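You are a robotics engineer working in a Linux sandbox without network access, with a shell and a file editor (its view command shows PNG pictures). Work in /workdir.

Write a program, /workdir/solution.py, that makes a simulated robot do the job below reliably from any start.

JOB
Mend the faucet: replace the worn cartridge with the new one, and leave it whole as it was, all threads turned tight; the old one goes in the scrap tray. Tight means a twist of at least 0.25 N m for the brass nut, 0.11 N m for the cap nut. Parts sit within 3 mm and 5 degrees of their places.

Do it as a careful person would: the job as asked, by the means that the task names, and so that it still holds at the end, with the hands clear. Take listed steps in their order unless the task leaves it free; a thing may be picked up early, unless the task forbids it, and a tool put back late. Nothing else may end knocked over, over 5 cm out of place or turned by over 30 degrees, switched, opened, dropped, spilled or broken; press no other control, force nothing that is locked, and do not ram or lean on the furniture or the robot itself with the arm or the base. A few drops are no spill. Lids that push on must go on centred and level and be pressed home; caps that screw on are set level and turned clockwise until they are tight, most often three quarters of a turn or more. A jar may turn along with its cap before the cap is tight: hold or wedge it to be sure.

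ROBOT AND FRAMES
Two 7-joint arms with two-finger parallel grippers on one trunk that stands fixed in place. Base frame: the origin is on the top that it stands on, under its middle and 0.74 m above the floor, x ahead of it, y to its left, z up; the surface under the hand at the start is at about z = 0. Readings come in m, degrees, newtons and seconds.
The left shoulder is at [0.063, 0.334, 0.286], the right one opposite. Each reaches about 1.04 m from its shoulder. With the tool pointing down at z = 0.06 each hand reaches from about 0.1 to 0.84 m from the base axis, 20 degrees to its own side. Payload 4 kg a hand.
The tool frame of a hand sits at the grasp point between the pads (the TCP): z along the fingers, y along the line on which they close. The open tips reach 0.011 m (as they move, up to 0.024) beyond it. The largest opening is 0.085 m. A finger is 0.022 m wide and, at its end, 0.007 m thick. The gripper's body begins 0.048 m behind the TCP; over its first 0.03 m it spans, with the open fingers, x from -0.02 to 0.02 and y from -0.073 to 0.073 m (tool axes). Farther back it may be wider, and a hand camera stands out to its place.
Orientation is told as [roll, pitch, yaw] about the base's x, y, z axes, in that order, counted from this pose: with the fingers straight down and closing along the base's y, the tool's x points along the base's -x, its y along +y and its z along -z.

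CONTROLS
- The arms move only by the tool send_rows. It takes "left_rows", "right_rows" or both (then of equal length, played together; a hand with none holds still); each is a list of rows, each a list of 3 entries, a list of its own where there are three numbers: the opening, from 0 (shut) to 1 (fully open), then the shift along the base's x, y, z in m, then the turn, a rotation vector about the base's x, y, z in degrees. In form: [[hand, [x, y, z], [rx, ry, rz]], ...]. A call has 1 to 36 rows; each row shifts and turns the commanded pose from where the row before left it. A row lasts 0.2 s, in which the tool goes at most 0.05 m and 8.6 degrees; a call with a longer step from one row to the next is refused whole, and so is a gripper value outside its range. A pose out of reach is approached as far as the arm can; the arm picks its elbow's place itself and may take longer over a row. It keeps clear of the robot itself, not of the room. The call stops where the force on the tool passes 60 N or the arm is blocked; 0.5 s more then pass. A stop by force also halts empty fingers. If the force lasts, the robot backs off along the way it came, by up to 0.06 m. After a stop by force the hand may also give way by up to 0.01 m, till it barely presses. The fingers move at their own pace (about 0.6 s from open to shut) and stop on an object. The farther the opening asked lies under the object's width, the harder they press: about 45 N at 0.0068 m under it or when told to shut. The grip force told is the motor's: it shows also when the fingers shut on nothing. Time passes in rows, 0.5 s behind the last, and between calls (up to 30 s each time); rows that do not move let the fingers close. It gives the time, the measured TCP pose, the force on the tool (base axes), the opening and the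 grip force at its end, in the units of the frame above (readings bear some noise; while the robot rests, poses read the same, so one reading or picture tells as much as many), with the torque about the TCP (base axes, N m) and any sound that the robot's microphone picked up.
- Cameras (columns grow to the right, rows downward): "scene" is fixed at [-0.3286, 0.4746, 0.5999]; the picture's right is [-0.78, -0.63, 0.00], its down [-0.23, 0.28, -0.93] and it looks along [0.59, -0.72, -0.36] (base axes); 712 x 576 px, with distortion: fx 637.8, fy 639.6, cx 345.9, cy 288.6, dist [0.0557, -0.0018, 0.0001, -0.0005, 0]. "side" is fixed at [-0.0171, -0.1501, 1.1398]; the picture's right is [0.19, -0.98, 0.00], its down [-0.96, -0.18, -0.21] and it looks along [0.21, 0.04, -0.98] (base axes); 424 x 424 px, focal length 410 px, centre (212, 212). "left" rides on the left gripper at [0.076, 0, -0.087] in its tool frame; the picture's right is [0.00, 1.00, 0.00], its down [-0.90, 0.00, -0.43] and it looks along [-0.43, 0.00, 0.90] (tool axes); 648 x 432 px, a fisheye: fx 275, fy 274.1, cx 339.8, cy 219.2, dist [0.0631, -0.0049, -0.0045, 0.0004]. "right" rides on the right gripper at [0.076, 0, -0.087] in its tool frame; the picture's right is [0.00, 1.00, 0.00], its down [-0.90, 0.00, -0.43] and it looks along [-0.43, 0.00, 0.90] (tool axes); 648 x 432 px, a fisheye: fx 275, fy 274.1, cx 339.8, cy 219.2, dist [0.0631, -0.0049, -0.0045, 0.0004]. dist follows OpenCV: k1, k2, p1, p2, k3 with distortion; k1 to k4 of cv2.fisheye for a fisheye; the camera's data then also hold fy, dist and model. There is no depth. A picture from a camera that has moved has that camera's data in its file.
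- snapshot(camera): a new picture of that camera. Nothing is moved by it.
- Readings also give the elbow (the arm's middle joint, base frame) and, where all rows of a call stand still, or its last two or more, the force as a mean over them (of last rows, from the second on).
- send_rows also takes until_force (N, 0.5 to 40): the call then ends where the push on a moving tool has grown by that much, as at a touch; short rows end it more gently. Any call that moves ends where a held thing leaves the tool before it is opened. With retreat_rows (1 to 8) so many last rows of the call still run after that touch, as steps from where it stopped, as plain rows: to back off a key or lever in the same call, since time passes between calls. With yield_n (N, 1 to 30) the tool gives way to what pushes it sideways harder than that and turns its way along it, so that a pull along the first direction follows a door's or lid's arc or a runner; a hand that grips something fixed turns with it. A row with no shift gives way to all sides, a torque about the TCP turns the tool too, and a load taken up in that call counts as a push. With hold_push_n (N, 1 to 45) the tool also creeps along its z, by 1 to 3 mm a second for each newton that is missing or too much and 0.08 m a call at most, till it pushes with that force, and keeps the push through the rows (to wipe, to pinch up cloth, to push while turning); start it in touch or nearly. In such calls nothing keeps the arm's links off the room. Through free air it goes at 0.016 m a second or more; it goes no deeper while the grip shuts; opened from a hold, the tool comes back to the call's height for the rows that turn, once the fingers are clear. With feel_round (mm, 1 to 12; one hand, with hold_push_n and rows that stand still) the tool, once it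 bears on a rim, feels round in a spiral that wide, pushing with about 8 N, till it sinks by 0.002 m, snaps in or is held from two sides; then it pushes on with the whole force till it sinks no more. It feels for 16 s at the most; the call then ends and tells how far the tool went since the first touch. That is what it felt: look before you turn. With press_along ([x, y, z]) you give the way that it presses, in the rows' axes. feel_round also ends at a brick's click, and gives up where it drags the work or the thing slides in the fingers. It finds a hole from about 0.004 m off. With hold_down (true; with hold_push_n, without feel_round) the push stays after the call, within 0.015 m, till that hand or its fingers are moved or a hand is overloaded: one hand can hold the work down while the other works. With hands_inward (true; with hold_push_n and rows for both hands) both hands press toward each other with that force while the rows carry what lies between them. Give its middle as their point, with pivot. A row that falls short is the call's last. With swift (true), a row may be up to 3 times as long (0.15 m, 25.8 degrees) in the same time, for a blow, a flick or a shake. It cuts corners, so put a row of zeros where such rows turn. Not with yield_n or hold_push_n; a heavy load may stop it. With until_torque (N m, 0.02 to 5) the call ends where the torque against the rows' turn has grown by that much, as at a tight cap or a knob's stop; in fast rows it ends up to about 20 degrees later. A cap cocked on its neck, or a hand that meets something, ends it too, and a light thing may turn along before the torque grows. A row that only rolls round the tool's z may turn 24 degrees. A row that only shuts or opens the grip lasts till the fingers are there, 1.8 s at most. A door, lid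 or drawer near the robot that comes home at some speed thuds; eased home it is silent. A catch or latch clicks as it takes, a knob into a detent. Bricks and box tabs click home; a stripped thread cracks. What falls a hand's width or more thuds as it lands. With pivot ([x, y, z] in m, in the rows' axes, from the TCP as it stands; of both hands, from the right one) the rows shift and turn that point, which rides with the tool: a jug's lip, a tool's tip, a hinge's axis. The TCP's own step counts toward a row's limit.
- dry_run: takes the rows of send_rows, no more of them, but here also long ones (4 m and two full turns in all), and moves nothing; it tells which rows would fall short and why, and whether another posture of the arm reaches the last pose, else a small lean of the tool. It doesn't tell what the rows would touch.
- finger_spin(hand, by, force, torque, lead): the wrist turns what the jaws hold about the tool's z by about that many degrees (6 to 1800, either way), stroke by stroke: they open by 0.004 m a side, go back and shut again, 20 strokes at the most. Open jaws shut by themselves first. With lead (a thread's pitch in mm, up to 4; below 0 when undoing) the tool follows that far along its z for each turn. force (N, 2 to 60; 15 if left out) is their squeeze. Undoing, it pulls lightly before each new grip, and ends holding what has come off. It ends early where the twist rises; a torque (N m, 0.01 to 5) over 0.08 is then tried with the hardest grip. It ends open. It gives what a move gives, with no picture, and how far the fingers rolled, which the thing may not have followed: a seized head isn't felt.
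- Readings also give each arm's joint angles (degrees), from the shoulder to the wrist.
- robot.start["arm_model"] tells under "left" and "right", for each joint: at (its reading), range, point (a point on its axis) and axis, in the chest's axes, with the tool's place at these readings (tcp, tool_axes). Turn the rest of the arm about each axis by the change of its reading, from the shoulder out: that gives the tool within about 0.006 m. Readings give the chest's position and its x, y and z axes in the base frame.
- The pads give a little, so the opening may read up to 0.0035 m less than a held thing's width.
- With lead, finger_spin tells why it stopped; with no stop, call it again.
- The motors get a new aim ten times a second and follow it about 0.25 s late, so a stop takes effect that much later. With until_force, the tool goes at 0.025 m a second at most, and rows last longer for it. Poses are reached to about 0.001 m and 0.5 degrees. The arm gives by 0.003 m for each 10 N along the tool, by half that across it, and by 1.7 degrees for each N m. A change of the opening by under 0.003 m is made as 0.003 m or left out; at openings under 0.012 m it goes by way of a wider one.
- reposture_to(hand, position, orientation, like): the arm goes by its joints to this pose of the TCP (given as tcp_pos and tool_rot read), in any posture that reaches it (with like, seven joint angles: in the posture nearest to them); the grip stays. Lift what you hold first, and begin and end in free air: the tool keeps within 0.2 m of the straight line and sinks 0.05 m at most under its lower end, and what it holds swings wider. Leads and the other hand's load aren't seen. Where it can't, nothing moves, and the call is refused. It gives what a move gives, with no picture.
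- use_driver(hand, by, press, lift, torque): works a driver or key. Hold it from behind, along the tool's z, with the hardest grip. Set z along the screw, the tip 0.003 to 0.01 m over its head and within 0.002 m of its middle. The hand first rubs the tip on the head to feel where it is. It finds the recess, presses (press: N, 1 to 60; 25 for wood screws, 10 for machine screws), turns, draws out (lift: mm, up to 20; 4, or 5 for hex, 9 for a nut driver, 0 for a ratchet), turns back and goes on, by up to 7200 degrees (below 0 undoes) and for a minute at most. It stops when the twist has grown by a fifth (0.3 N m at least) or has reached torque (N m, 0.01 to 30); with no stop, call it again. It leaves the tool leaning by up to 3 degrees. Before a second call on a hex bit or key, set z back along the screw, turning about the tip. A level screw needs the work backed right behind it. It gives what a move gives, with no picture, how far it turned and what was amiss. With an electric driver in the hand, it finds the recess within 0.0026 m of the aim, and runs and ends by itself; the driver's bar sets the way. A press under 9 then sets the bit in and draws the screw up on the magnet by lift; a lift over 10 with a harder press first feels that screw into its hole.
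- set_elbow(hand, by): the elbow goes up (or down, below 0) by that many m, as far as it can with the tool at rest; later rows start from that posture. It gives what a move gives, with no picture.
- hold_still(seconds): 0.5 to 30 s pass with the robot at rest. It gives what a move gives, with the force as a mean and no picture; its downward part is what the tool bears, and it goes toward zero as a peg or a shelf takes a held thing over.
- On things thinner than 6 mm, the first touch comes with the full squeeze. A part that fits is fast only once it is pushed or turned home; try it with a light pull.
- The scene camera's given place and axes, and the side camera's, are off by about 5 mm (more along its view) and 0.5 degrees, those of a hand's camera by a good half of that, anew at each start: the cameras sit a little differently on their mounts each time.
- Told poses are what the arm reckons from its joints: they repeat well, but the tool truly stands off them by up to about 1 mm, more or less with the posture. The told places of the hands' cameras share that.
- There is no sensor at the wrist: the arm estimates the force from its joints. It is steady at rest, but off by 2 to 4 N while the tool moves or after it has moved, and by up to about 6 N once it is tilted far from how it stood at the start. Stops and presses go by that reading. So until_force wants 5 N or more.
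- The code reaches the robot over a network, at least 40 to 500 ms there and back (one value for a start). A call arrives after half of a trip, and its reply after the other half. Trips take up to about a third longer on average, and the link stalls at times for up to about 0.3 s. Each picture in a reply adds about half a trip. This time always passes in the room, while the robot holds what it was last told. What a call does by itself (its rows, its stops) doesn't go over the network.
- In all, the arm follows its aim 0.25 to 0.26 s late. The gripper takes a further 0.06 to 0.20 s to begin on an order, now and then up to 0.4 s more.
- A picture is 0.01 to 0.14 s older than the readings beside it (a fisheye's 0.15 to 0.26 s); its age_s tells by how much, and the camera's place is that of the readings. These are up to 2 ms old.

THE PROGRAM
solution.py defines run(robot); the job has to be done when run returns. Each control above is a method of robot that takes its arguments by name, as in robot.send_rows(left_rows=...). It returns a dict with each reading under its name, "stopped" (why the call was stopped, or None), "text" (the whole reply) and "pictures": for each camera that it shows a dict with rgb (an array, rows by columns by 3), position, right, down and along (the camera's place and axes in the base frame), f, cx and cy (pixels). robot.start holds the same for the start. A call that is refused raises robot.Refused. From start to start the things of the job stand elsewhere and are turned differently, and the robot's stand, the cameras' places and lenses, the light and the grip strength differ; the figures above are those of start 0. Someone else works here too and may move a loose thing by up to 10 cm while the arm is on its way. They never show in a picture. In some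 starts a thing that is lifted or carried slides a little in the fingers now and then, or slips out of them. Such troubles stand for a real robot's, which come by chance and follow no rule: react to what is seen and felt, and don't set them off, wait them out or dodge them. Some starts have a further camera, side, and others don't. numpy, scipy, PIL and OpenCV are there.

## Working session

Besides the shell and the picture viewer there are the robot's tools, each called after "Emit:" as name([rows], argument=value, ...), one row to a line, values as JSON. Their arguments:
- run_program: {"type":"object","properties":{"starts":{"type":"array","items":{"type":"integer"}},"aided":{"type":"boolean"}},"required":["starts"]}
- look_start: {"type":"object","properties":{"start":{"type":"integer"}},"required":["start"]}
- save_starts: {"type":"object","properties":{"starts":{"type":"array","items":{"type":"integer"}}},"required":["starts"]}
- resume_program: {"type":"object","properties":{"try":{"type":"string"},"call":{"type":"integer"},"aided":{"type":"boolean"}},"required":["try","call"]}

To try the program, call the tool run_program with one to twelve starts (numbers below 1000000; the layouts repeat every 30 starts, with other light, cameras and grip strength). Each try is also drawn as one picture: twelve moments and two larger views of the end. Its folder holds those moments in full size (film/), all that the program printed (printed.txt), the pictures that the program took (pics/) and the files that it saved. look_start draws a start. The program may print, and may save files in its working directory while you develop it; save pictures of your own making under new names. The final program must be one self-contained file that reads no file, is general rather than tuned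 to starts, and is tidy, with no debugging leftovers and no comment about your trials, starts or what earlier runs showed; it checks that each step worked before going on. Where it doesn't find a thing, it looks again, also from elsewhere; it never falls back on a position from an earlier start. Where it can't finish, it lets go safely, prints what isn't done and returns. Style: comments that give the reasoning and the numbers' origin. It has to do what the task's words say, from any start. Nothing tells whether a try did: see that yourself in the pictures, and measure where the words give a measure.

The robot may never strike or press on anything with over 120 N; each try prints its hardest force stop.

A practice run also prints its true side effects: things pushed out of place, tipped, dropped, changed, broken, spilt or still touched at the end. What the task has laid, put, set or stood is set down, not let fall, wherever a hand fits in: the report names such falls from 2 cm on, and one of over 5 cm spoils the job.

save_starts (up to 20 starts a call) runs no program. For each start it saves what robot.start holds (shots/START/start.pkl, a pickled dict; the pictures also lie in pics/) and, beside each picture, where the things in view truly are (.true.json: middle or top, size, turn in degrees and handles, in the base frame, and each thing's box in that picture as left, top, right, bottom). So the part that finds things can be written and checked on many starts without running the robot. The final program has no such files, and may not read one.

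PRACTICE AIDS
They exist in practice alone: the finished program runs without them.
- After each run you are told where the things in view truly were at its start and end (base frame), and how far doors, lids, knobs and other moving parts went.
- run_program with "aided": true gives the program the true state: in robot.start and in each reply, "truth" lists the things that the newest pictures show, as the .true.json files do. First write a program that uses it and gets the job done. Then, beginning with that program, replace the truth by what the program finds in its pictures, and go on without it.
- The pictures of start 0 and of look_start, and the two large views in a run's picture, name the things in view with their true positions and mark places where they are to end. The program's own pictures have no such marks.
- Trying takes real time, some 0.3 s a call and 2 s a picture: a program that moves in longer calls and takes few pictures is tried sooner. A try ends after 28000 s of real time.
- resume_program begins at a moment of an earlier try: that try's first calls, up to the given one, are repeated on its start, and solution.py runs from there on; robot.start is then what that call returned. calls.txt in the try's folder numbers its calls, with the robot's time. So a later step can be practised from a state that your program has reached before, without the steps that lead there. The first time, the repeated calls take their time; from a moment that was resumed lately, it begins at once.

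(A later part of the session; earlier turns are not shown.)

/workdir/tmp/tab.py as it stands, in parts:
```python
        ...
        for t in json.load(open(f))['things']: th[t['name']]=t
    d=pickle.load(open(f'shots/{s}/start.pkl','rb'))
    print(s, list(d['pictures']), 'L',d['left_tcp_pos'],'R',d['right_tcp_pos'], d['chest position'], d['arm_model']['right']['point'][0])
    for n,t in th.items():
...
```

View /workdir/tmp/m_side_0.png

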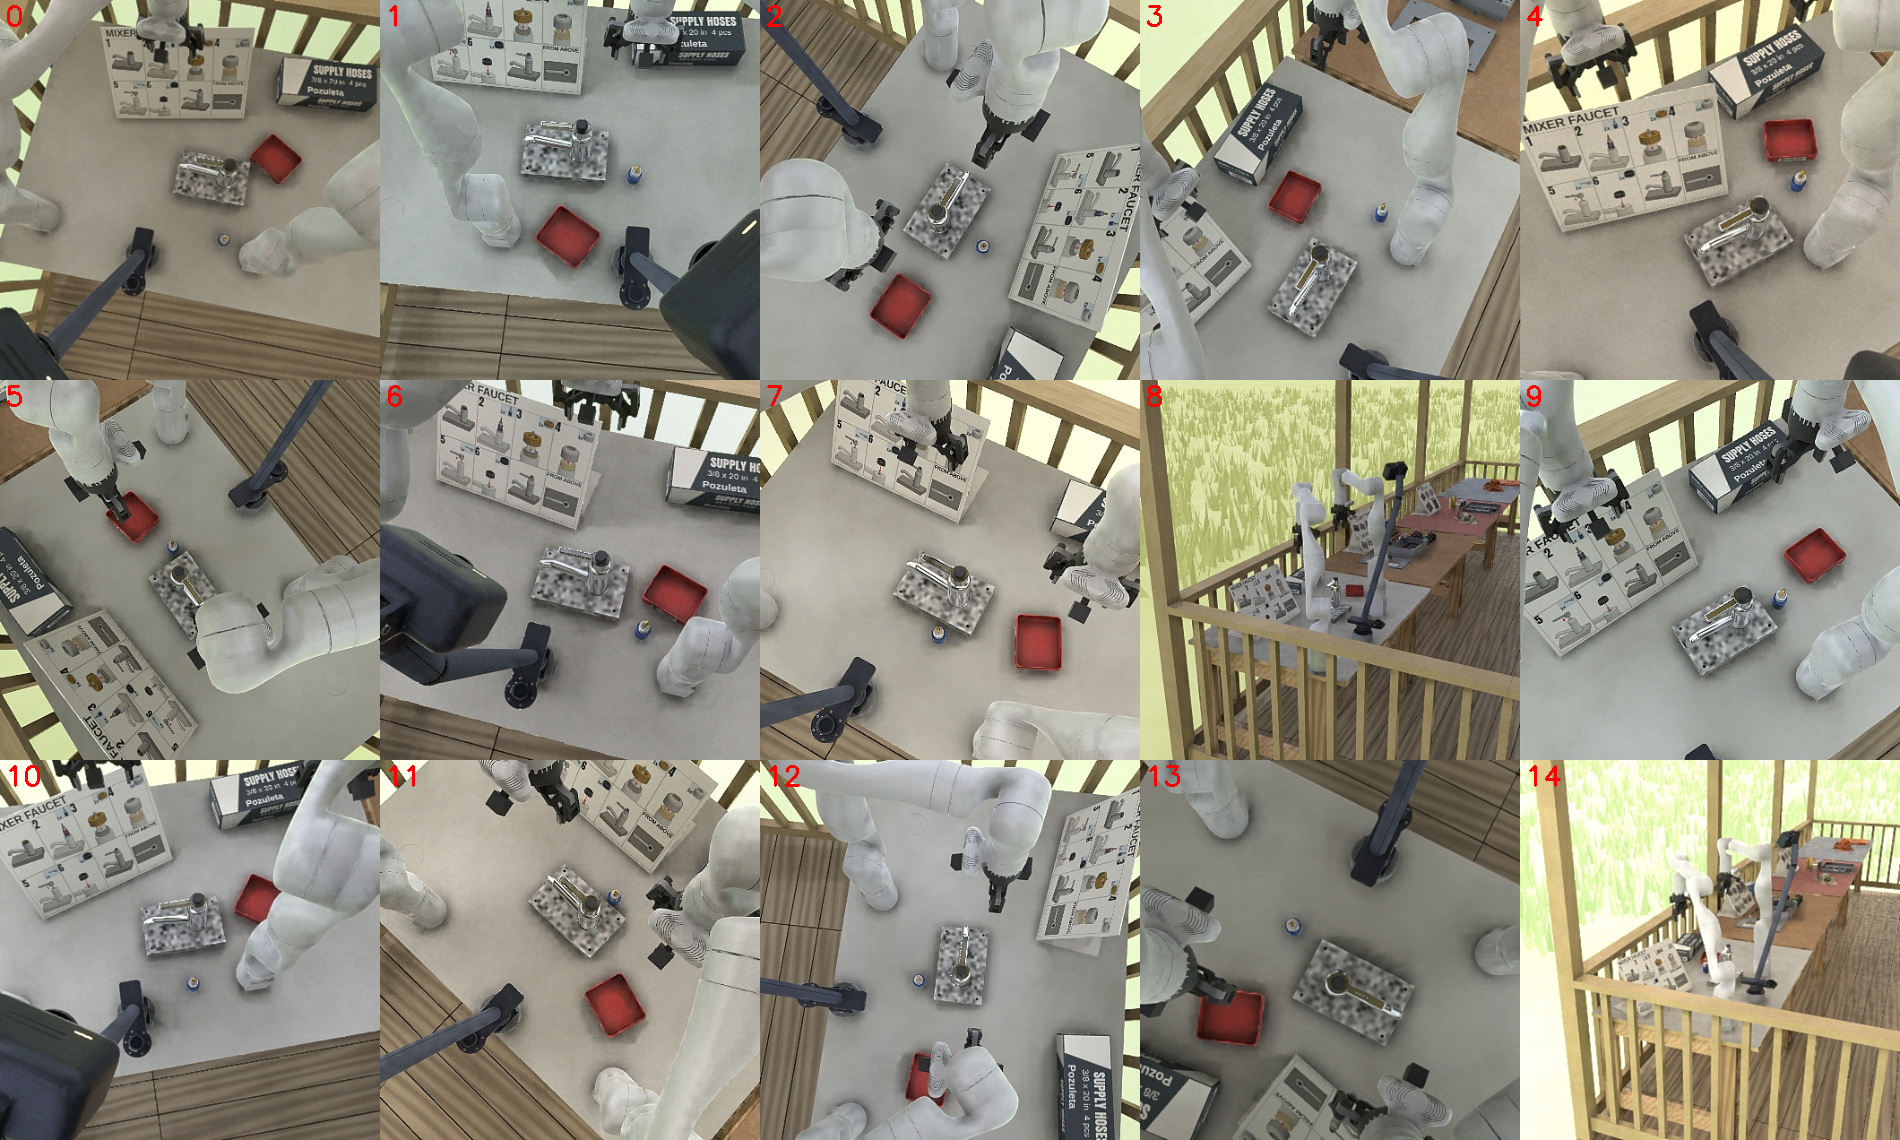

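View /workdir/tmp/m_side_15.png

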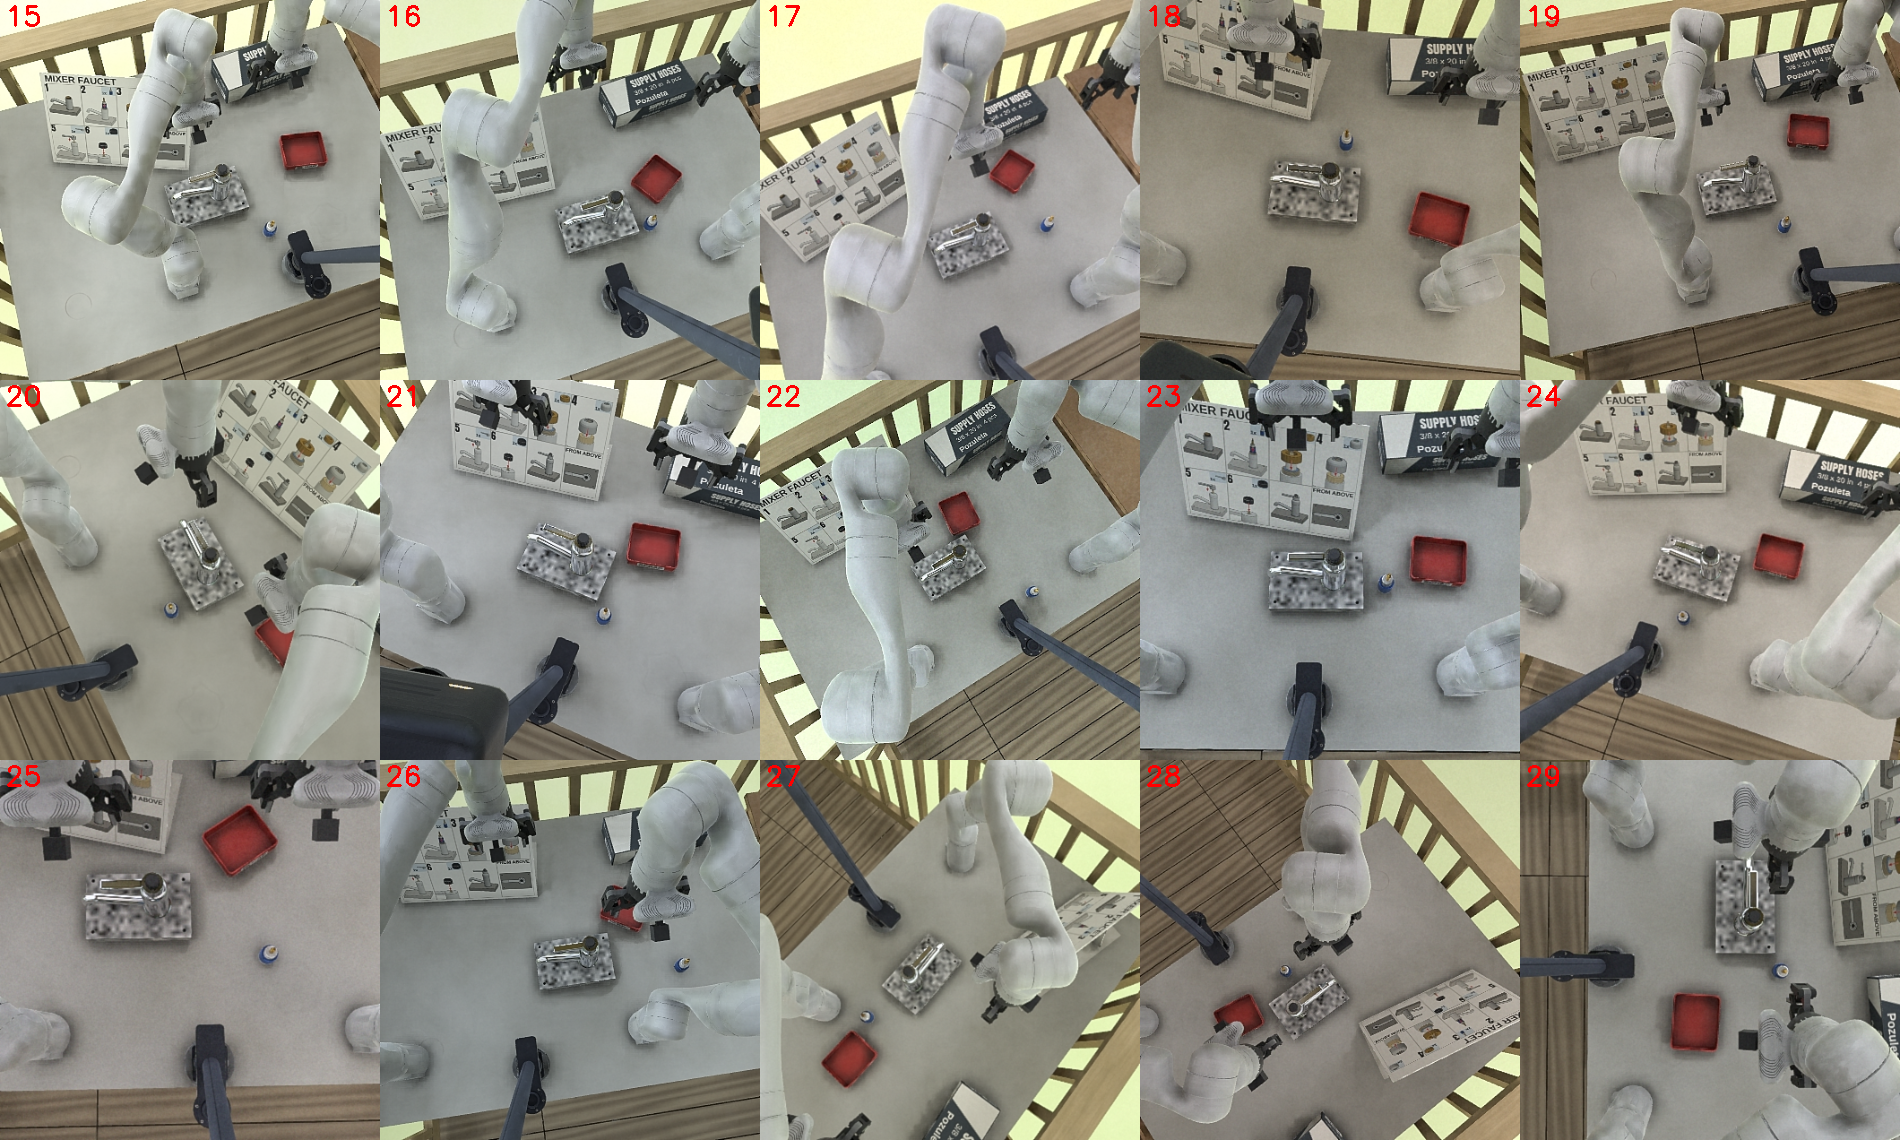

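```bash
cd /workdir; cat > tmp/mont2.py <<'E'
import pickle,numpy as np,cv2
ims=[]
for s in range(0,12):
    d=pickle.load(open(f'shots/{s}/start.pkl','rb'))
    p=d['pictures']['scene']
    im=p['rgb']
    print(s,im.shape,p['position'],p['along'],p['f'], d['pictures']['right']['rgb'].shape,d['pictures']['right']['f'],d['pictures']['right']['cx'],d['pictures']['right']['cy'],d['pictures']['right'].get('dist'), np.round(d['pictures']['right']['position']-np.array(d['right_tcp_pos']),4),d['pictures']['right']['along'])
    im=cv2.resize(im,(475,384)).copy()
    cv2.putText(im,str(s),(5,25),0,0.9,(255,0,0),2)
    ims.append(im)
M=np.vstack([np.hstack(ims[i:i+4]) for i in range(0,len(ims),4)])
cv2.imwrite(f'tmp/m_scene.png',M[...,::-1])
for s in range(12,30):
    d=pickle.load(open(f'shots/{s}/start.pkl','rb'))
    p=d['pictures']['scene']
    im=p['rgb']
    print(s,im.shape,p['position'],p['along'],p['f'], d['pictures']['right']['rgb'].shape,d['pictures']['right']['f'],d['pictures']['right']['cx'],d['pictures']['right']['cy'],d['pictures']['right'].get('dist'), np.round(d['pictures']['right']['position']-np.array(d['right_tcp_pos']),4),d['pictures']['right']['along'])
E
python3 tmp/mont2.py
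```

```text
0 (576, 712, 3) [-0.3286  0.4746  0.5999] [ 0.5866 -0.7246 -0.3618] 637.8 (432, 648, 3) 275.0 339.8 219.2 [ 0.0631 -0.0049 -0.0045  0.0004] [-0.076   0.0004  0.0871] [ 0.4304  0.0025 -0.9026]
1 (576, 712, 3) [-0.4001 -0.4489  0.4959] [ 0.5848  0.7416 -0.3286] 703.7 (432, 648, 3) 275.0 339.8 219.2 [ 0.0631 -0.0049 -0.0045  0.0004] [-0.0757 -0.0002  0.0872] [ 0.428  -0.0022 -0.9038]
2 (576, 712, 3) [-0.0226 -0.8487  0.4501] [ 0.3646  0.8593 -0.3588] 689.1 (432, 648, 3) 275.0 339.8 219.2 [ 0.0631 -0.0049 -0.0045  0.0004] [-0.0765 -0.0005  0.087 ] [ 0.43    0.0017 -0.9028]
3 (576, 712, 3) [-0.0583  0.7554  0.5654] [ 0.3738 -0.8467 -0.3788] 716.1 (432, 648, 3) 275.0 339.8 219.2 [ 0.0631 -0.0049 -0.0045  0.0004] [-0.0758  0.0006  0.0872] [ 4.304e-01  9.000e-04 -9.027e-01]
4 (576, 712, 3) [0.3313 0.6455 0.4822] [-0.1278 -0.9234 -0.362 ] 592.2 (432, 648, 3) 275.0 339.8 219.2 [ 0.0631 -0.0049 -0.0045  0.0004] [-0.0762 -0.0004  0.0871] [ 4.295e-01  6.000e-04 -9.031e-01]
5 (576, 712, 3) [-0.0511 -1.0157  0.6721] [ 0.2617  0.8767 -0.4037] 779.0 (432, 648, 3) 275.0 339.8 219.2 [ 0.0631 -0.0049 -0.0045  0.0004] [-0.0771 -0.0003  0.0874] [ 4.307e-01 -6.000e-04 -9.025e-01]
6 (576, 712, 3) [-0.57   -0.6249  0.6277] [ 0.8183  0.4105 -0.4024] 779.0 (432, 648, 3) 275.0 339.8 219.2 [ 0.0631 -0.0049 -0.0045  0.0004] [-0.076  -0.0005  0.0872] [ 4.290e-01 -1.000e-04 -9.033e-01]
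7 (576, 712, 3) [0.0039 0.8928 0.4032] [ 0.3985 -0.9057 -0.1444] 775.7 (432, 648, 3) 275.0 339.8 219.2 [ 0.0631 -0.0049 -0.0045  0.0004] [-0.0757  0.0001  0.087 ] [ 4.296e-01  4.000e-04 -9.030e-01]
8 (576, 712, 3) [ 1.1351 -0.1495  0.5639] [-0.9338  0.0036 -0.3577] 596.2 (432, 648, 3) 275.0 339.8 219.2 [ 0.0631 -0.0049 -0.0045  0.0004] [-0.0763  0.0007  0.0872] [ 4.308e-01 -4.000e-04 -9.024e-01]
9 (576, 712, 3) [-0.4235 -1.2502  0.5537] [ 0.5444  0.7858 -0.2935] 779.0 (432, 648, 3) 275.0 339.8 219.2 [ 0.0631 -0.0049 -0.0045  0.0004] [-0.0767  0.0007  0.0871] [ 0.4302 -0.0014 -0.9027]
10 (576, 712, 3) [-0.8832  0.3793  0.7208] [ 0.8317 -0.4141 -0.37  ] 779.0 (432, 648, 3) 275.0 339.8 219.2 [ 0.0631 -0.0049 -0.0045  0.0004] [-0.0768 -0.0002  0.0872] [ 0.4313  0.0012 -0.9022]
11 (576, 712, 3) [0.0878 0.8898 0.4457] [ 0.2537 -0.933  -0.2551] 705.9 (432, 648, 3) 275.0 339.8 219.2 [ 0.0631 -0.0049 -0.0045  0.0004] [-0.0761 -0.0007  0.0866] [ 0.4336  0.0036 -0.9012]
12 (576, 712, 3) [0.3358 1.168  0.412 ] [ 0.078  -0.9824 -0.1699] 779.0 (432, 648, 3) 275.0 339.8 219.2 [ 0.0631 -0.0049 -0.0045  0.0004] [-0.0765 -0.0005  0.087 ] [ 0.4312 -0.0016 -0.9023]
13 (576, 712, 3) [-0.0239  1.2689  0.5757] [ 0.2815 -0.9175 -0.281 ] 779.0 (432, 648, 3) 275.0 339.8 219.2 [ 0.0631 -0.0049 -0.0045  0.0004] [-0.0761  0.      0.087 ] [ 4.320e-01  5.000e-04 -9.019e-01]
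14 (576, 712, 3) [0.269  0.8169 0.5949] [-0.0039 -0.9128 -0.4085] 779.0 (432, 648, 3) 275.0 339.8 219.2 [ 0.0631 -0.0049 -0.0045  0.0004] [-0.0765  0.      0.0872] [ 4.301e-01 -3.000e-04 -9.028e-01]
15 (576, 712, 3) [0.1963 1.1073 0.5001] [ 0.0827 -0.9371 -0.3392] 683.4 (432, 648, 3) 275.0 339.8 219.2 [ 0.0631 -0.0049 -0.0045  0.0004] [-0.0759  0.0003  0.0872] [ 0.4301 -0.001  -0.9028]
16 (576, 712, 3) [-0.6276 -0.8311  0.6301] [ 0.6862  0.6407 -0.3443] 779.0 (432, 648, 3) 275.0 339.8 219.2 [ 0.0631 -0.0049 -0.0045  0.0004] [-0.0761 -0.0003  0.0874] [ 4.313e-01 -7.000e-04 -9.022e-01]
17 (576, 712, 3) [-0.2138  0.6341  0.6155] [ 0.6234 -0.6625 -0.4154] 673.7 (432, 648, 3) 275.0 339.8 219.2 [ 0.0631 -0.0049 -0.0045  0.0004] [-0.0767 -0.0005  0.0873] [ 0.431  -0.0018 -0.9023]
18 (576, 712, 3) [0.0308 0.8502 0.6041] [ 0.3276 -0.8403 -0.4319] 668.8 (432, 648, 3) 275.0 339.8 219.2 [ 0.0631 -0.0049 -0.0045  0.0004] [-0.0757  0.0001  0.0872] [ 0.4307 -0.003  -0.9025]
19 (576, 712, 3) [0.0198 1.0952 0.6105] [ 0.3283 -0.8827 -0.3364] 629.2 (432, 648, 3) 275.0 339.8 219.2 [ 0.0631 -0.0049 -0.0045  0.0004] [-0.0757  0.0004  0.0871] [ 0.4284 -0.0011 -0.9036]
20 (576, 712, 3) [ 0.102  -1.04    0.6768] [ 0.1202  0.9037 -0.411 ] 779.0 (432, 648, 3) 275.0 339.8 219.2 [ 0.0631 -0.0049 -0.0045  0.0004] [-0.0763 -0.001   0.0869] [ 0.4302  0.001  -0.9027]
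21 (576, 712, 3) [-0.7207  0.9234  0.4221] [ 0.756  -0.6406 -0.1346] 779.0 (432, 648, 3) 275.0 339.8 219.2 [ 0.0631 -0.0049 -0.0045  0.0004] [-0.076  -0.0001  0.0867] [ 4.302e-01  2.000e-04 -9.028e-01]
22 (576, 712, 3) [-0.4331 -0.5388  0.5156] [ 0.6906  0.6424 -0.3323] 745.9 (432, 648, 3) 275.0 339.8 219.2 [ 0.0631 -0.0049 -0.0045  0.0004] [-0.076  -0.0002  0.0853] [ 4.306e-01 -6.000e-04 -9.025e-01]
23 (576, 712, 3) [0.1767 0.7605 0.5433] [ 0.2226 -0.8892 -0.3997] 667.4 (432, 648, 3) 275.0 339.8 219.2 [ 0.0631 -0.0049 -0.0045  0.0004] [-0.0766 -0.0005  0.0875] [ 0.4292 -0.0036 -0.9032]
24 (576, 712, 3) [ 0.6788 -0.7892  0.5052] [-0.4855  0.7919 -0.3704] 637.0 (432, 648, 3) 275.0 339.8 219.2 [ 0.0631 -0.0049 -0.0045  0.0004] [-0.0758  0.0002  0.0871] [ 0.4305  0.002  -0.9026]
25 (576, 712, 3) [-0.3874 -0.4479  0.4135] [ 0.7662  0.6051 -0.2164] 768.1 (432, 648, 3) 275.0 339.8 219.2 [ 0.0631 -0.0049 -0.0045  0.0004] [-0.0767 -0.0003  0.087 ] [ 4.322e-01  3.000e-04 -9.018e-01]
26 (576, 712, 3) [-0.683  -1.5046  0.5848] [ 0.5658  0.7932 -0.2253] 779.0 (432, 648, 3) 275.0 339.8 219.2 [ 0.0631 -0.0049 -0.0045  0.0004] [-0.0762  0.0004  0.0871] [ 4.297e-01  2.000e-04 -9.030e-01]
27 (576, 712, 3) [-0.3037  0.8226  0.4397] [ 0.6048 -0.7748 -0.1842] 626.6 (432, 648, 3) 275.0 339.8 219.2 [ 0.0631 -0.0049 -0.0045  0.0004] [-0.0771 -0.0006  0.0872] [ 4.301e-01  2.000e-04 -9.028e-01]
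28 (576, 712, 3) [-0.2907 -0.5265  0.4788] [ 0.5586  0.7589 -0.3348] 646.3 (432, 648, 3) 275.0 339.8 219.2 [ 0.0631 -0.0049 -0.0045  0.0004] [-0.0764  0.0006  0.0864] [ 4.298e-01 -9.000e-04 -9.029e-01]
29 (576, 712, 3) [-0.0789 -1.025   0.6508] [ 0.2503  0.897  -0.3642] 779.0 (432, 648, 3) 275.0 339.8 219.2 [ 0.0631 -0.0049 -0.0045  0.0004] [-0.076  -0.0004  0.0871] [ 0.4292  0.0011 -0.9032]
```

View /workdir/tmp/m_scene.png

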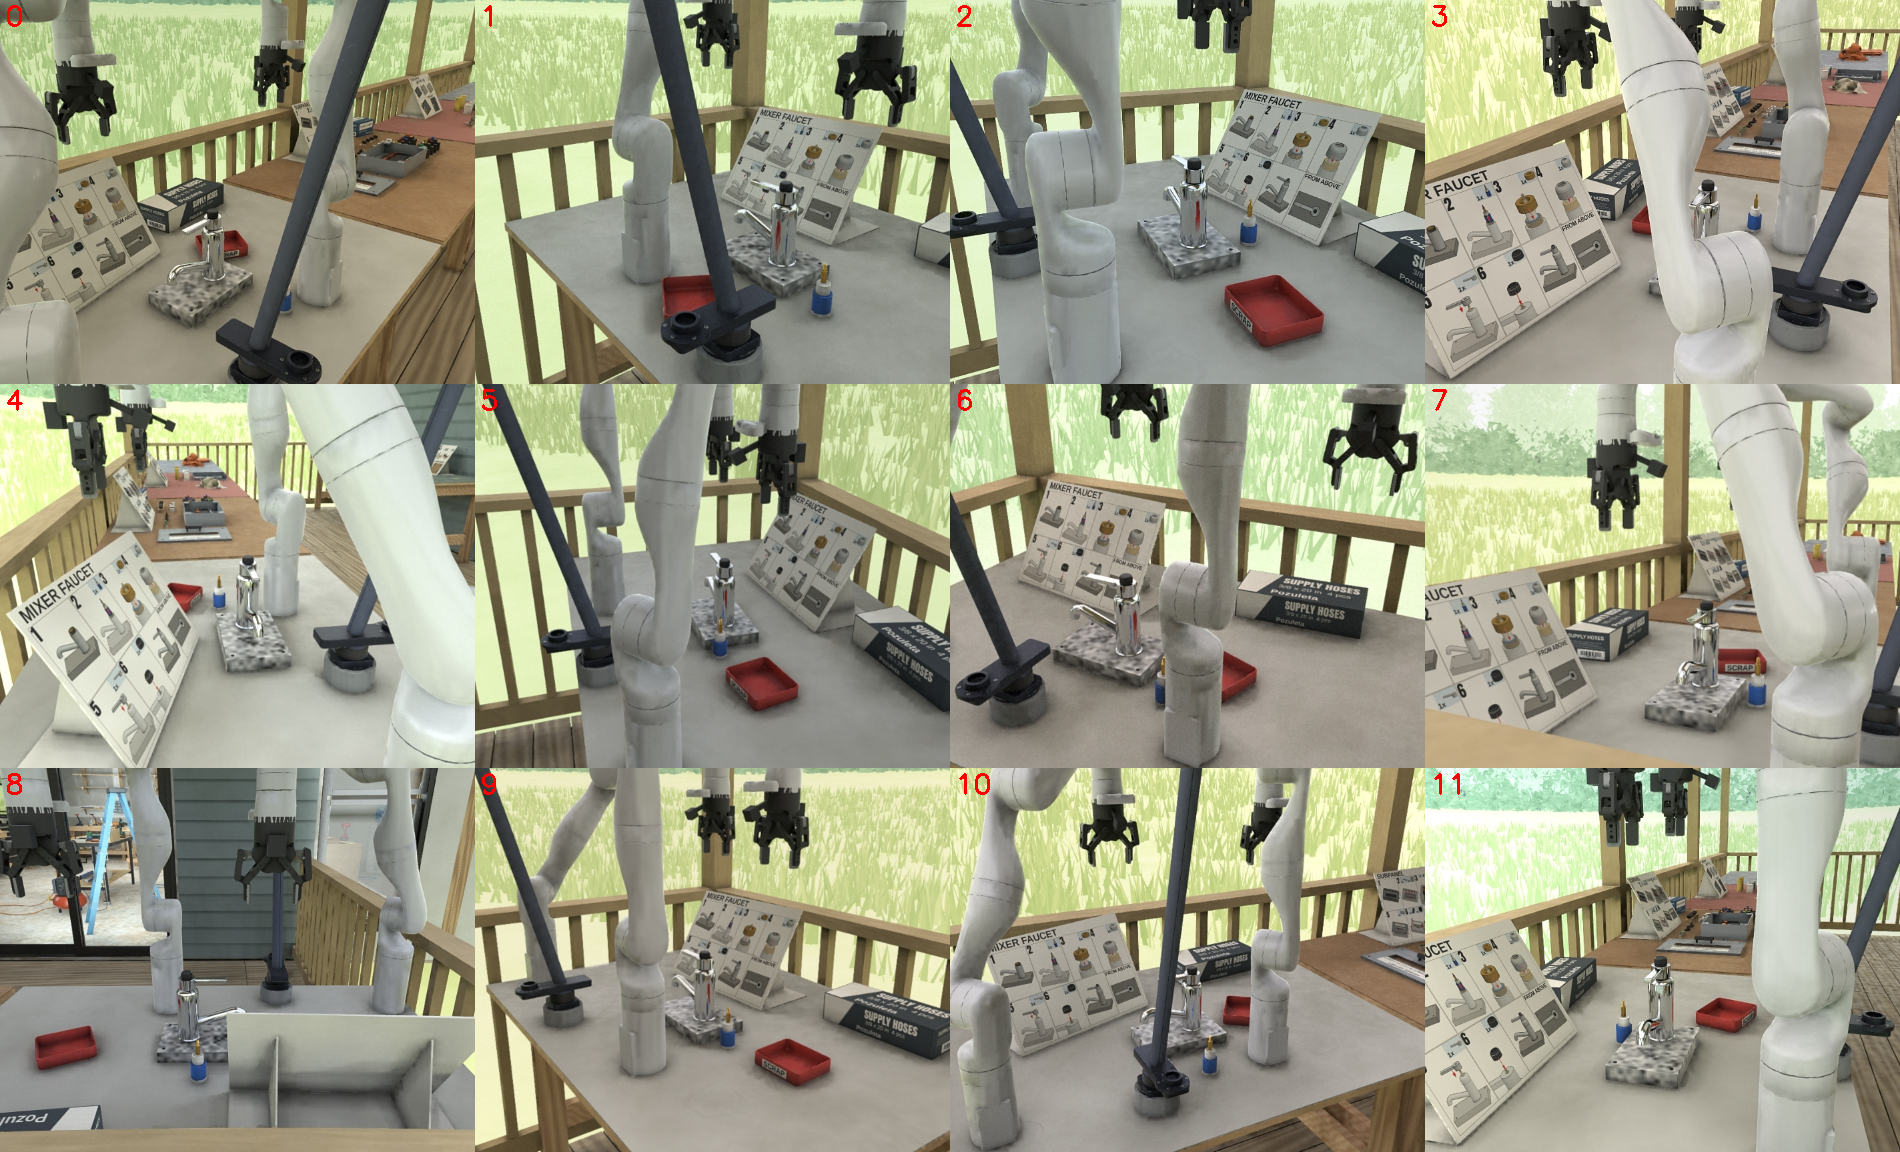

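```bash
cd /workdir; mkdir -p dev; cat > dev/lib0.py <<'E'
import numpy as np, cv2, pickle, json, time
from scipy.spatial.transform import Rotation as Rot
R0=np.diag([-1.,1,-1])
def rpy(r,p,y): return Rot.from_euler('xyz',[r,p,y],degrees=True).as_matrix()@R0
class Arm:
    def __init__(s,robot,hand):
        s.r=robot; s.h=hand; s.last=robot.start; s.op=min(1,robot.start[hand+'_opening']/0.085); s.n=0; s.log=[]
    @property
    def p(s): return np.array(s.last[s.h+'_tcp_pos'])
    @property
    def R(s): return rpy(*s.last[s.h+'_tool_rot'])
    def show(s,tag=''):
        l=s.last;h=s.h
        print(tag,'t',l['t'],'p',l[h+'_tcp_pos'],'rot',l[h+'_tool_rot'],'F',l[h+'_wrist_force'],'T',l[h+'_torque'],'op',l[h+'_opening'],'g',l[h+'_grasp_force'],'j',l[h+'_joint angles'],'stop',l['stopped'],'pics',list(l.get('pictures',{})))
    def rows(s,rows,tag='',**k):
        s.last=s.r.send_rows(**{s.h+'_rows':rows},**k); s.show(tag); return s.last
    def go(s,p=None,R=None,op=None,step=0.04,rs=8,tag='',**k):
        if op is not None: s.op=op
        dp=np.zeros(3) if p is None else np.array(p)-s.p
        rv=np.zeros(3) if R is None else Rot.from_matrix(R@s.R.T).as_rotvec(degrees=True)
        n=int(max(1,np.ceil(np.linalg.norm(dp)/step),np.ceil(np.linalg.norm(rv)/rs)))
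        row=[s.op,(dp/n).tolist(),(rv/n).tolist()]
        while n>0:
            m=min(n,36); s.rows([row]*m,tag,**k); n-=m
        return s.last
    def snap(s,name,cam=None):
        r=s.r.snapshot(camera=cam or s.h)
        pic=r['pictures'][cam or s.h]
        pickle.dump({'pic':pic,'tcp':s.p,'R':s.R,'truth':r.get('truth')},open(name+'.pkl','wb'))
        cv2.imwrite(name+'.png',pic['rgb'][...,::-1])
        return pic
def truth(d,name):
    t=d['truth']
    if isinstance(t,dict): t=t.get('things',t)
    for x in t:
        if x['name']==name: return x
E
cat > dev/e1.py <<'E'
def run(robot):
    print(robot.start['truth'])
    a=Arm(robot,'right'); l=Arm(robot,'left')
    # leaflet
    l.go([0.45,0.25,0.42],rpy(0,0,0))
    print(l.last['text'])
    l.go([0.50,0.27,0.30],rpy(0,-25,0)); l.snap('leaf1')
    l.go([0.50,0.15,0.30],rpy(0,-25,0)); l.snap('leaf2')
    l.go([0.47,0.15,0.19],rpy(0,-25,0)); l.snap('leaf3')
    l.go([0.47,0.27,0.19],rpy(0,-25,0)); l.snap('leaf4')
    l.go([0.40,0.35,0.40],rpy(0,0,0))
    a.last=l.last
    a.go([0.325,-0.1,0.30],rpy(0,0,0)); a.snap('f1')
    a.go([0.325,-0.1,0.23],rpy(0,0,0)); a.snap('f2')
    a.go([0.325,-0.1,0.23],rpy(0,0,90)); a.snap('f3')
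    a.go([0.325,-0.1,0.23],rpy(0,0,180)); a.snap('f4')
    a.go([0.325,-0.1,0.30],rpy(0,0,90));
    a.go([0.217,-0.103,0.30],rpy(0,0,90)); a.snap('c1')
    a.go([0.217,-0.103,0.12],rpy(0,0,90)); a.snap('c2')
    print(a.last['text'])
E
cat dev/lib0.py dev/e1.py > solution.py
```

```text
(no output)
```

Emit:
run_program(starts=[7], aided=true)

```text
start 7: the program ran to its end; ended at 27 s after 23 calls; force stops 0; side effects: none; picture: runs/003_start7/film.png
truly, at the start (base frame, m): new cartridge middle [0.217, -0.103, 0.05], turned 168.0 degrees; trim dome middle [0.325, -0.1, 0.145], turned -90.0 degrees; faucet lever middle [0.325, -0.062, 0.176], turned -90.0 degrees; cap nut middle [0.325, -0.1, 0.197], turned -90.0 degrees; scrap top [0.319, -0.324, 0.004], turned -156.0 degrees; leaflet middle [0.62, 0.212, 0.133], turned -90.0 degrees; scrap tray middle [0.319, -0.324, 0.016], turned -156.0 degrees
truly, at the end (base frame, m): new cartridge middle [0.217, -0.103, 0.05], turned 168.0 degrees; trim dome middle [0.325, -0.1, 0.145], turned -90.0 degrees; faucet lever middle [0.325, -0.062, 0.176], turned -90.0 degrees; cap nut middle [0.325, -0.1, 0.197], turned -90.0 degrees; scrap top [0.319, -0.324, 0.004], turned -156.0 degrees; scrap tray middle [0.319, -0.324, 0.016], turned -156.0 degrees; leaflet middle [0.62, 0.212, 0.133], turned -90.0 degrees
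ot [-0.1, -25.1, 0.2] F [1.7, -0.3, -2.0] T [0.19, 0.08, -0.01] op 0.0852 g 0.1 j [2.4, 10.1, -10.5, 127.1, 21.4, 19.5, 148.7] stop None pics []
 t 13.8 p [0.3995, 0.35, 0.3997] rot [0.0, -0.3, -0.1] F [3.1, 3.2, -2.1] T [-0.4, 0.35, 0.02] op 0.0852 g 0.0 j [-55.4, 8.5, -60.3, 84.7, 7.4, 90.7, 175.6] stop None pics []
 t 16.1 p [0.3245, -0.0999, 0.2992] rot [-0.1, 0.1, -0.1] F [-0.7, -0.2, -0.7] T [0.08, -0.27, -0.12] op 0.0852 g 0.1 j [156.0, -21.1, 96.6, 102.1, 21.5, 76.5, 115.7] stop None pics []
 t 17.3 p [0.3254, -0.1, 0.2306] rot [-0.1, 0.1, 0.0] F [0.6, 0.6, -1.1] T [-0.15, 0.07, -0.07] op 0.0852 g 0.1 j [162.4, -25.5, 103.6, 110.8, 27.3, 65.6, 110.4] stop None pics []
 t 20.5 p [0.3256, -0.0998, 0.2311] rot [0.4, -0.3, 90.1] F [-1.3, 0.7, -1.4] T [-0.07, -0.17, -0.08] op 0.0852 g 0.1 j [163.7, -52.0, 76.4, 110.7, 49.7, 87.0, 171.9] stop None pics []
 t 22.1 p [0.3252, -0.1005, 0.2294] rot [0.1, -0.3, 112.9] F [-0.1, 1.1, -0.7] T [-0.22, -0.11, -0.14] op 0.0852 g 0.1 j [175.3, -73.6, 56.5, 110.9, 60.3, 112.8, 175.5] stop None pics []
 t 23.5 p [0.3244, -0.1003, 0.3005] rot [-0.2, 0.2, 89.8] F [-0.3, 0.8, -1.0] T [-0.1, -0.15, 0.02] op 0.0852 g 0.1 j [167.8, -55.4, 63.6, 101.9, 49.6, 104.2, 166.6] stop None pics []
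 t 24.9 p [0.2173, -0.1031, 0.2993] rot [0.0, 0.0, 90.4] F [0.4, 0.6, -1.0] T [-0.07, 0.0, -0.06] op 0.0852 g 0.0 j [169.4, -47.9, 58.3, 112.5, 39.4, 96.0, 153.2] stop None pics []
 t 27.1 p [0.217, -0.1028, 0.1236] rot [0.0, -0.1, 89.8] F [0.0, 0.0, 0.2] T [-0.01, 0.01, -0.02] op 0.0852 g 0.1 j [175.6, -42.4, 94.2, 133.9, 53.5, 56.7, 153.4] stop None pics []
t: 27.1
left_tcp_pos: [0.3994, 0.3499, 0.3994]
left_tool_rot: [0.0, -0.2, -0.1]
left_wrist_force: [3.1, 3.4, -2.0]
left_torque: [-0.42, 0.33, 0.03]
left_opening: 0.0852
left_grasp_force: 0.1
left_joint angles: [-55.1, 8.6, -60.1, 84.7, 7.5, 90.8, 175.4]
left_elbow: [0.086, 0.3819, 0.703]
right_tcp_pos: [0.217, -0.1028, 0.1236]
right_tool_rot: [0.0, -0.1, 89.8]
right_wrist_force: [0.0, 0.0, 0.2]
right_torque: [-0.01, 0.01, -0.02]
right_opening: 0.0852
right_grasp_force: 0.1
right_joint angles: [175.6, -42.4, 94.2, 133.9, 53.5, 56.7, 153.4]
right_elbow: [0.339, -0.3389, 0.6011]
right hand out of reach, approached as far as the arm can: row 5 (row 5: joint 1 at its end (1 is at the shoulder); short by 0.003 m and 0.0 degrees)
right joints allow a turn about the tool's z of: [330.0, -20.0]
chest position: [0.0, -0.0, 0.2855]
chest axes: [[1.0, 0.0, 0.0], [0.0, 1.0, 0.0], [0.0, 0.0, 1.0]]
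```

```bash
cd /workdir; ls runs/003_start7 runs/003_start7/*/; head -c 3500 runs/003_start7/printed.txt; cat runs/003_start7/calls.txt | head -30; cat > dev/mont.py <<'E'
import sys,cv2,numpy as np
# usage: mont.py out ncols scale files...   (file may be name:x0,y0,x1,y1 ; suffix r rotates by 180)
out,nc,sc=sys.argv[1],int(sys.argv[2]),float(sys.argv[3])
ims=[]
for f in sys.argv[4:]:
    rot=False
    if f.endswith(':r'): rot=True; f=f[:-2]
    crop=None
    if ':' in f: f,c=f.split(':'); crop=list(map(int,c.split(',')))
    im=cv2.imread(f)
    if crop: im=im[crop[1]:crop[3],crop[0]:crop[2]]
    if rot: im=im[::-1,::-1]
    im=cv2.resize(im,None,fx=sc,fy=sc,interpolation=cv2.INTER_CUBIC if sc>1 else cv2.INTER_AREA).copy()
    cv2.putText(im,f.split('/')[-1],(5,20),0,0.6,(0,0,255),2)
    ims.append(im)
h=max(i.shape[0] for i in ims); w=max(i.shape[1] for i in ims)
ims=[cv2.copyMakeBorder(i,0,h-i.shape[0],0,w-i.shape[1],0) for i in ims]
while len(ims)%nc: ims.append(np.zeros_like(ims[0]))
cv2.imwrite(out,np.vstack([np.hstack(ims[i:i+nc]) for i in range(0,len(ims),nc)]))
E
d=runs/003_start7; python3 dev/mont.py tmp/a.png 2 1.5 $d/leaf1.png:r $d/leaf2.png:r $d/leaf3.png:r $d/leaf4.png:r;  python3 dev/mont.py tmp/b.png 2 1.5 $d/f1.png $d/f2.png $d/f3.png $d/c2.png
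```

```text
runs/003_start7:
c1.pkl
c1.png
c2.pkl
c2.png
calls.txt
f1.pkl
f1.png
f2.pkl
f2.png
f3.pkl
f3.png
f4.pkl
f4.png
film
film.png
leaf1.pkl
leaf1.png
leaf2.pkl
leaf2.png
leaf3.pkl
leaf3.png
leaf4.pkl
leaf4.png
pics
printed.txt
solution.py

runs/003_start7/film/:
00_0s.png
01_0s.png
02_7s.png
03_7s.png
04_14s.png
05_14s.png
06_20s.png
07_20s.png
08_27s.png
09_27s.png
10_27s.png
11_27s.png

runs/003_start7/pics/:
000_left.json
000_left.png
000_right.json
000_right.png
000_scene.json
000_scene.png
000_side.json
000_side.png
003_left.json
003_left.png
006_left.json
006_left.png
008_left.json
008_left.png
010_left.json
010_left.png
014_right.json
014_right.png
016_right.json
016_right.png
019_right.json
019_right.png
021_right.json
021_right.png
024_right.json
024_right.png
027_right.json
027_right.png
[{'name': 'new cartridge', 'centre': [0.217, -0.103, 0.05], 'size': [0.035, 0.035, 0.1], 'yaw': 168.0, 'tilt': 0, 'foot_top_z': [0.0, 0.1]}, {'name': 'trim dome', 'centre': [0.325, -0.1, 0.145], 'size': [0.055, 0.055, 0.032], 'yaw': -90.0, 'tilt': 0, 'foot_top_z': [0.129, 0.161]}, {'name': 'faucet lever', 'centre': [0.325, -0.062, 0.176], 'size': [0.115, 0.04, 0.026], 'yaw': -90.0, 'tilt': 0, 'foot_top_z': [0.163, 0.189]}, {'name': 'cap nut', 'centre': [0.325, -0.1, 0.197], 'size': [0.027, 0.027, 0.015], 'yaw': -90.0, 'tilt': 0, 'foot_top_z': [0.189, 0.204]}, {'name': 'scrap', 'top': [0.319, -0.324, 0.004], 'size': [0.124, 0.104], 'yaw': -156.0}, {'name': 'leaflet', 'centre': [0.62, 0.212, 0.133], 'size': [0.42, 0.193, 0.265], 'yaw': -90.0, 'tilt': 0, 'foot_top_z': [0.0, 0.265]}, {'name': 'scrap tray', 'centre': [0.319, -0.324, 0.016], 'size': [0.13, 0.11, 0.032], 'yaw': -156.0, 'tilt': 0, 'foot_top_z': [0.0, 0.032]}]
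 t 2.5 p [0.4498, 0.2491, 0.4198] rot [0.0, -0.1, 0.0] F [2.7, 1.6, -1.2] T [-0.17, 0.41, 0.05] op 0.0852 g 0.1 j [6.9, 11.9, -6.2, 72.4, 1.3, 95.7, 167.2] stop None pics []
t: 2.5
left_tcp_pos: [0.4498, 0.2491, 0.4198]
left_tool_rot: [0.0, -0.1, 0.0]
left_wrist_force: [2.7, 1.6, -1.2]
left_torque: [-0.17, 0.41, 0.05]
left_opening: 0.0852
left_grasp_force: 0.1
left_joint angles: [6.9, 11.9, -6.2, 72.4, 1.3, 95.7, 167.2]
left_elbow: [0.146, 0.3252, 0.698]
right_tcp_pos: [0.322, -0.328, 0.3971]
right_tool_rot: [0.0, 0.0, 0.0]
right_wrist_force: [0.0, -0.2, 0.1]
right_torque: [0.08, 0.01, -0.04]
right_opening: 0.0852
right_grasp_force: 0.0
right_joint angles: [102.1, -34.2, 54.2, 97.8, 27.8, 102.3, 133.2]
right_elbow: [0.116, -0.555, 0.6366]
left joints allow a turn about the tool's z of: [10.0, -350.0]
chest position: [0.0, -0.0, 0.2855]
chest axes: [[1.0, 0.0, 0.0], [0.0, 1.0, 0.0], [0.0, 0.0, 1.0]]
 t 4.9 p [0.5006, 0.2704, 0.2999] rot [-0.1, -24.6, -0.2] F [0.6, 0.4, -0.9] T [0.05, -0.04, 0.03] op 0.0852 g 0.2 j [4.8, 4.1, -6.0, 109.3, 7.0, 42.7, 165.3] stop None pics []
 t 7.2 p [0.4998, 0.1513, 0.3001] rot [0.1, -25.1, 0.3] F [-0.3, 0.2, -0.8] T [0.08, -0.1, -0.1] op 0.0852 g 0.1 j [19.5, 9.7, -12.3, 103.1, 20.4, 47.6, 137.2] stop None pics []
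 t 9.4 p [0.4703, 0.1486, 0.1904] rot [0.1, -25.0, -0.2] F [1.3, 1.2, -0.2] T [-0.15, 0.1, -0.21] op 0.0852 g 0.0 j [28.1, 15.3, -5.7, 119.4, 33.3, 28.0, 119.6] stop None pics []
 t 11.0 p [0.47, 0.271, 0.1902] rot [-0.1, -25.1, 0.2] F [1.7, -0.3, -2.0] T [0.19, 0.08, -0.01] op 0.0852 g 0.1 j [2.4, 10.1, -10.5, 127.1, 21.4, 19.5, 148.7] stop None pics []
 t 13.8 p [0.3995, 0.35, 0.3997] rot [0.0, -0.3, -0.1] F [3.1, 3.2, -2.1] T [-0.4, 0.35, 0.02] op 0.0852 g 0.0 j [-55.4, 8.5, -60.3, 84.7, 7.4, 90.7, 175.6] stop None pics []
 t 16.1 p [0.3245, -0.0999, 0.2992] rot [-0.1, 0.1, -0.1] F [-0.7, -0.2, -0.7] T [0.08, -0.27, -0.12] op 0.0852 g 0.1 j [156.0, -21.1, 96.6, 102.1, 21.5, 76.5, 115.7] stop None pics []
 t 17.3 p [0.3254, -0.1, 0.2306] rot [-0.1, 0.1, 0.0] F [0.6, 0.6, -1.1] T [-0.15, 0.07, -0.07] op 0.0852 g 0.1 j [162.4, -25.5, 103.6, 110.8, 27.3, 65.6, 110.4] stop None pics []
 t 20.5 p [0.3256, -0.0998, 0.2311] rot [0.4, -0.3, 90.1] F [-1.3, 0.7, -1.4] T [-0.07, -0.17, -0.08] op 0.0852 g 0.1 j [163.7, -52.0, 76.4, 110.7, 49.7, 87.0, 171.9] stop None pics []
 t 22.1 p [0.3252, -0.1005, 0.2294] rot [0.1, -0.3, 112.9] F [-0.1, 1.1, -0.7] T [-0.22, -0.11, -0.14] op 0.0852 g 0.1 j [175.3, -73.6, 56.5, 110.9, 60.3, 112.8, 175.5] stop None pics []
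 t 23.5 p [0.3244, -0.1003, 0.301 2.5 s send_rows
2 4.9 s send_rows
3 5.0 s snapshot
4 7.2 s send_rows
5 7.4 s snapshot
6 9.4 s send_rows
7 9.5 s snapshot
8 11.0 s send_rows
9 11.1 s snapshot
10 13.8 s send_rows
11 16.1 s send_rows
12 16.2 s snapshot
13 17.3 s send_rows
14 17.4 s snapshot
15 20.5 s send_rows
16 20.6 s snapshot
17 22.1 s send_rows
18 22.2 s snapshot
19 23.5 s send_rows
20 24.9 s send_rows
21 25.0 s snapshot
22 27.1 s send_rows
23 27.2 s snapshot
```

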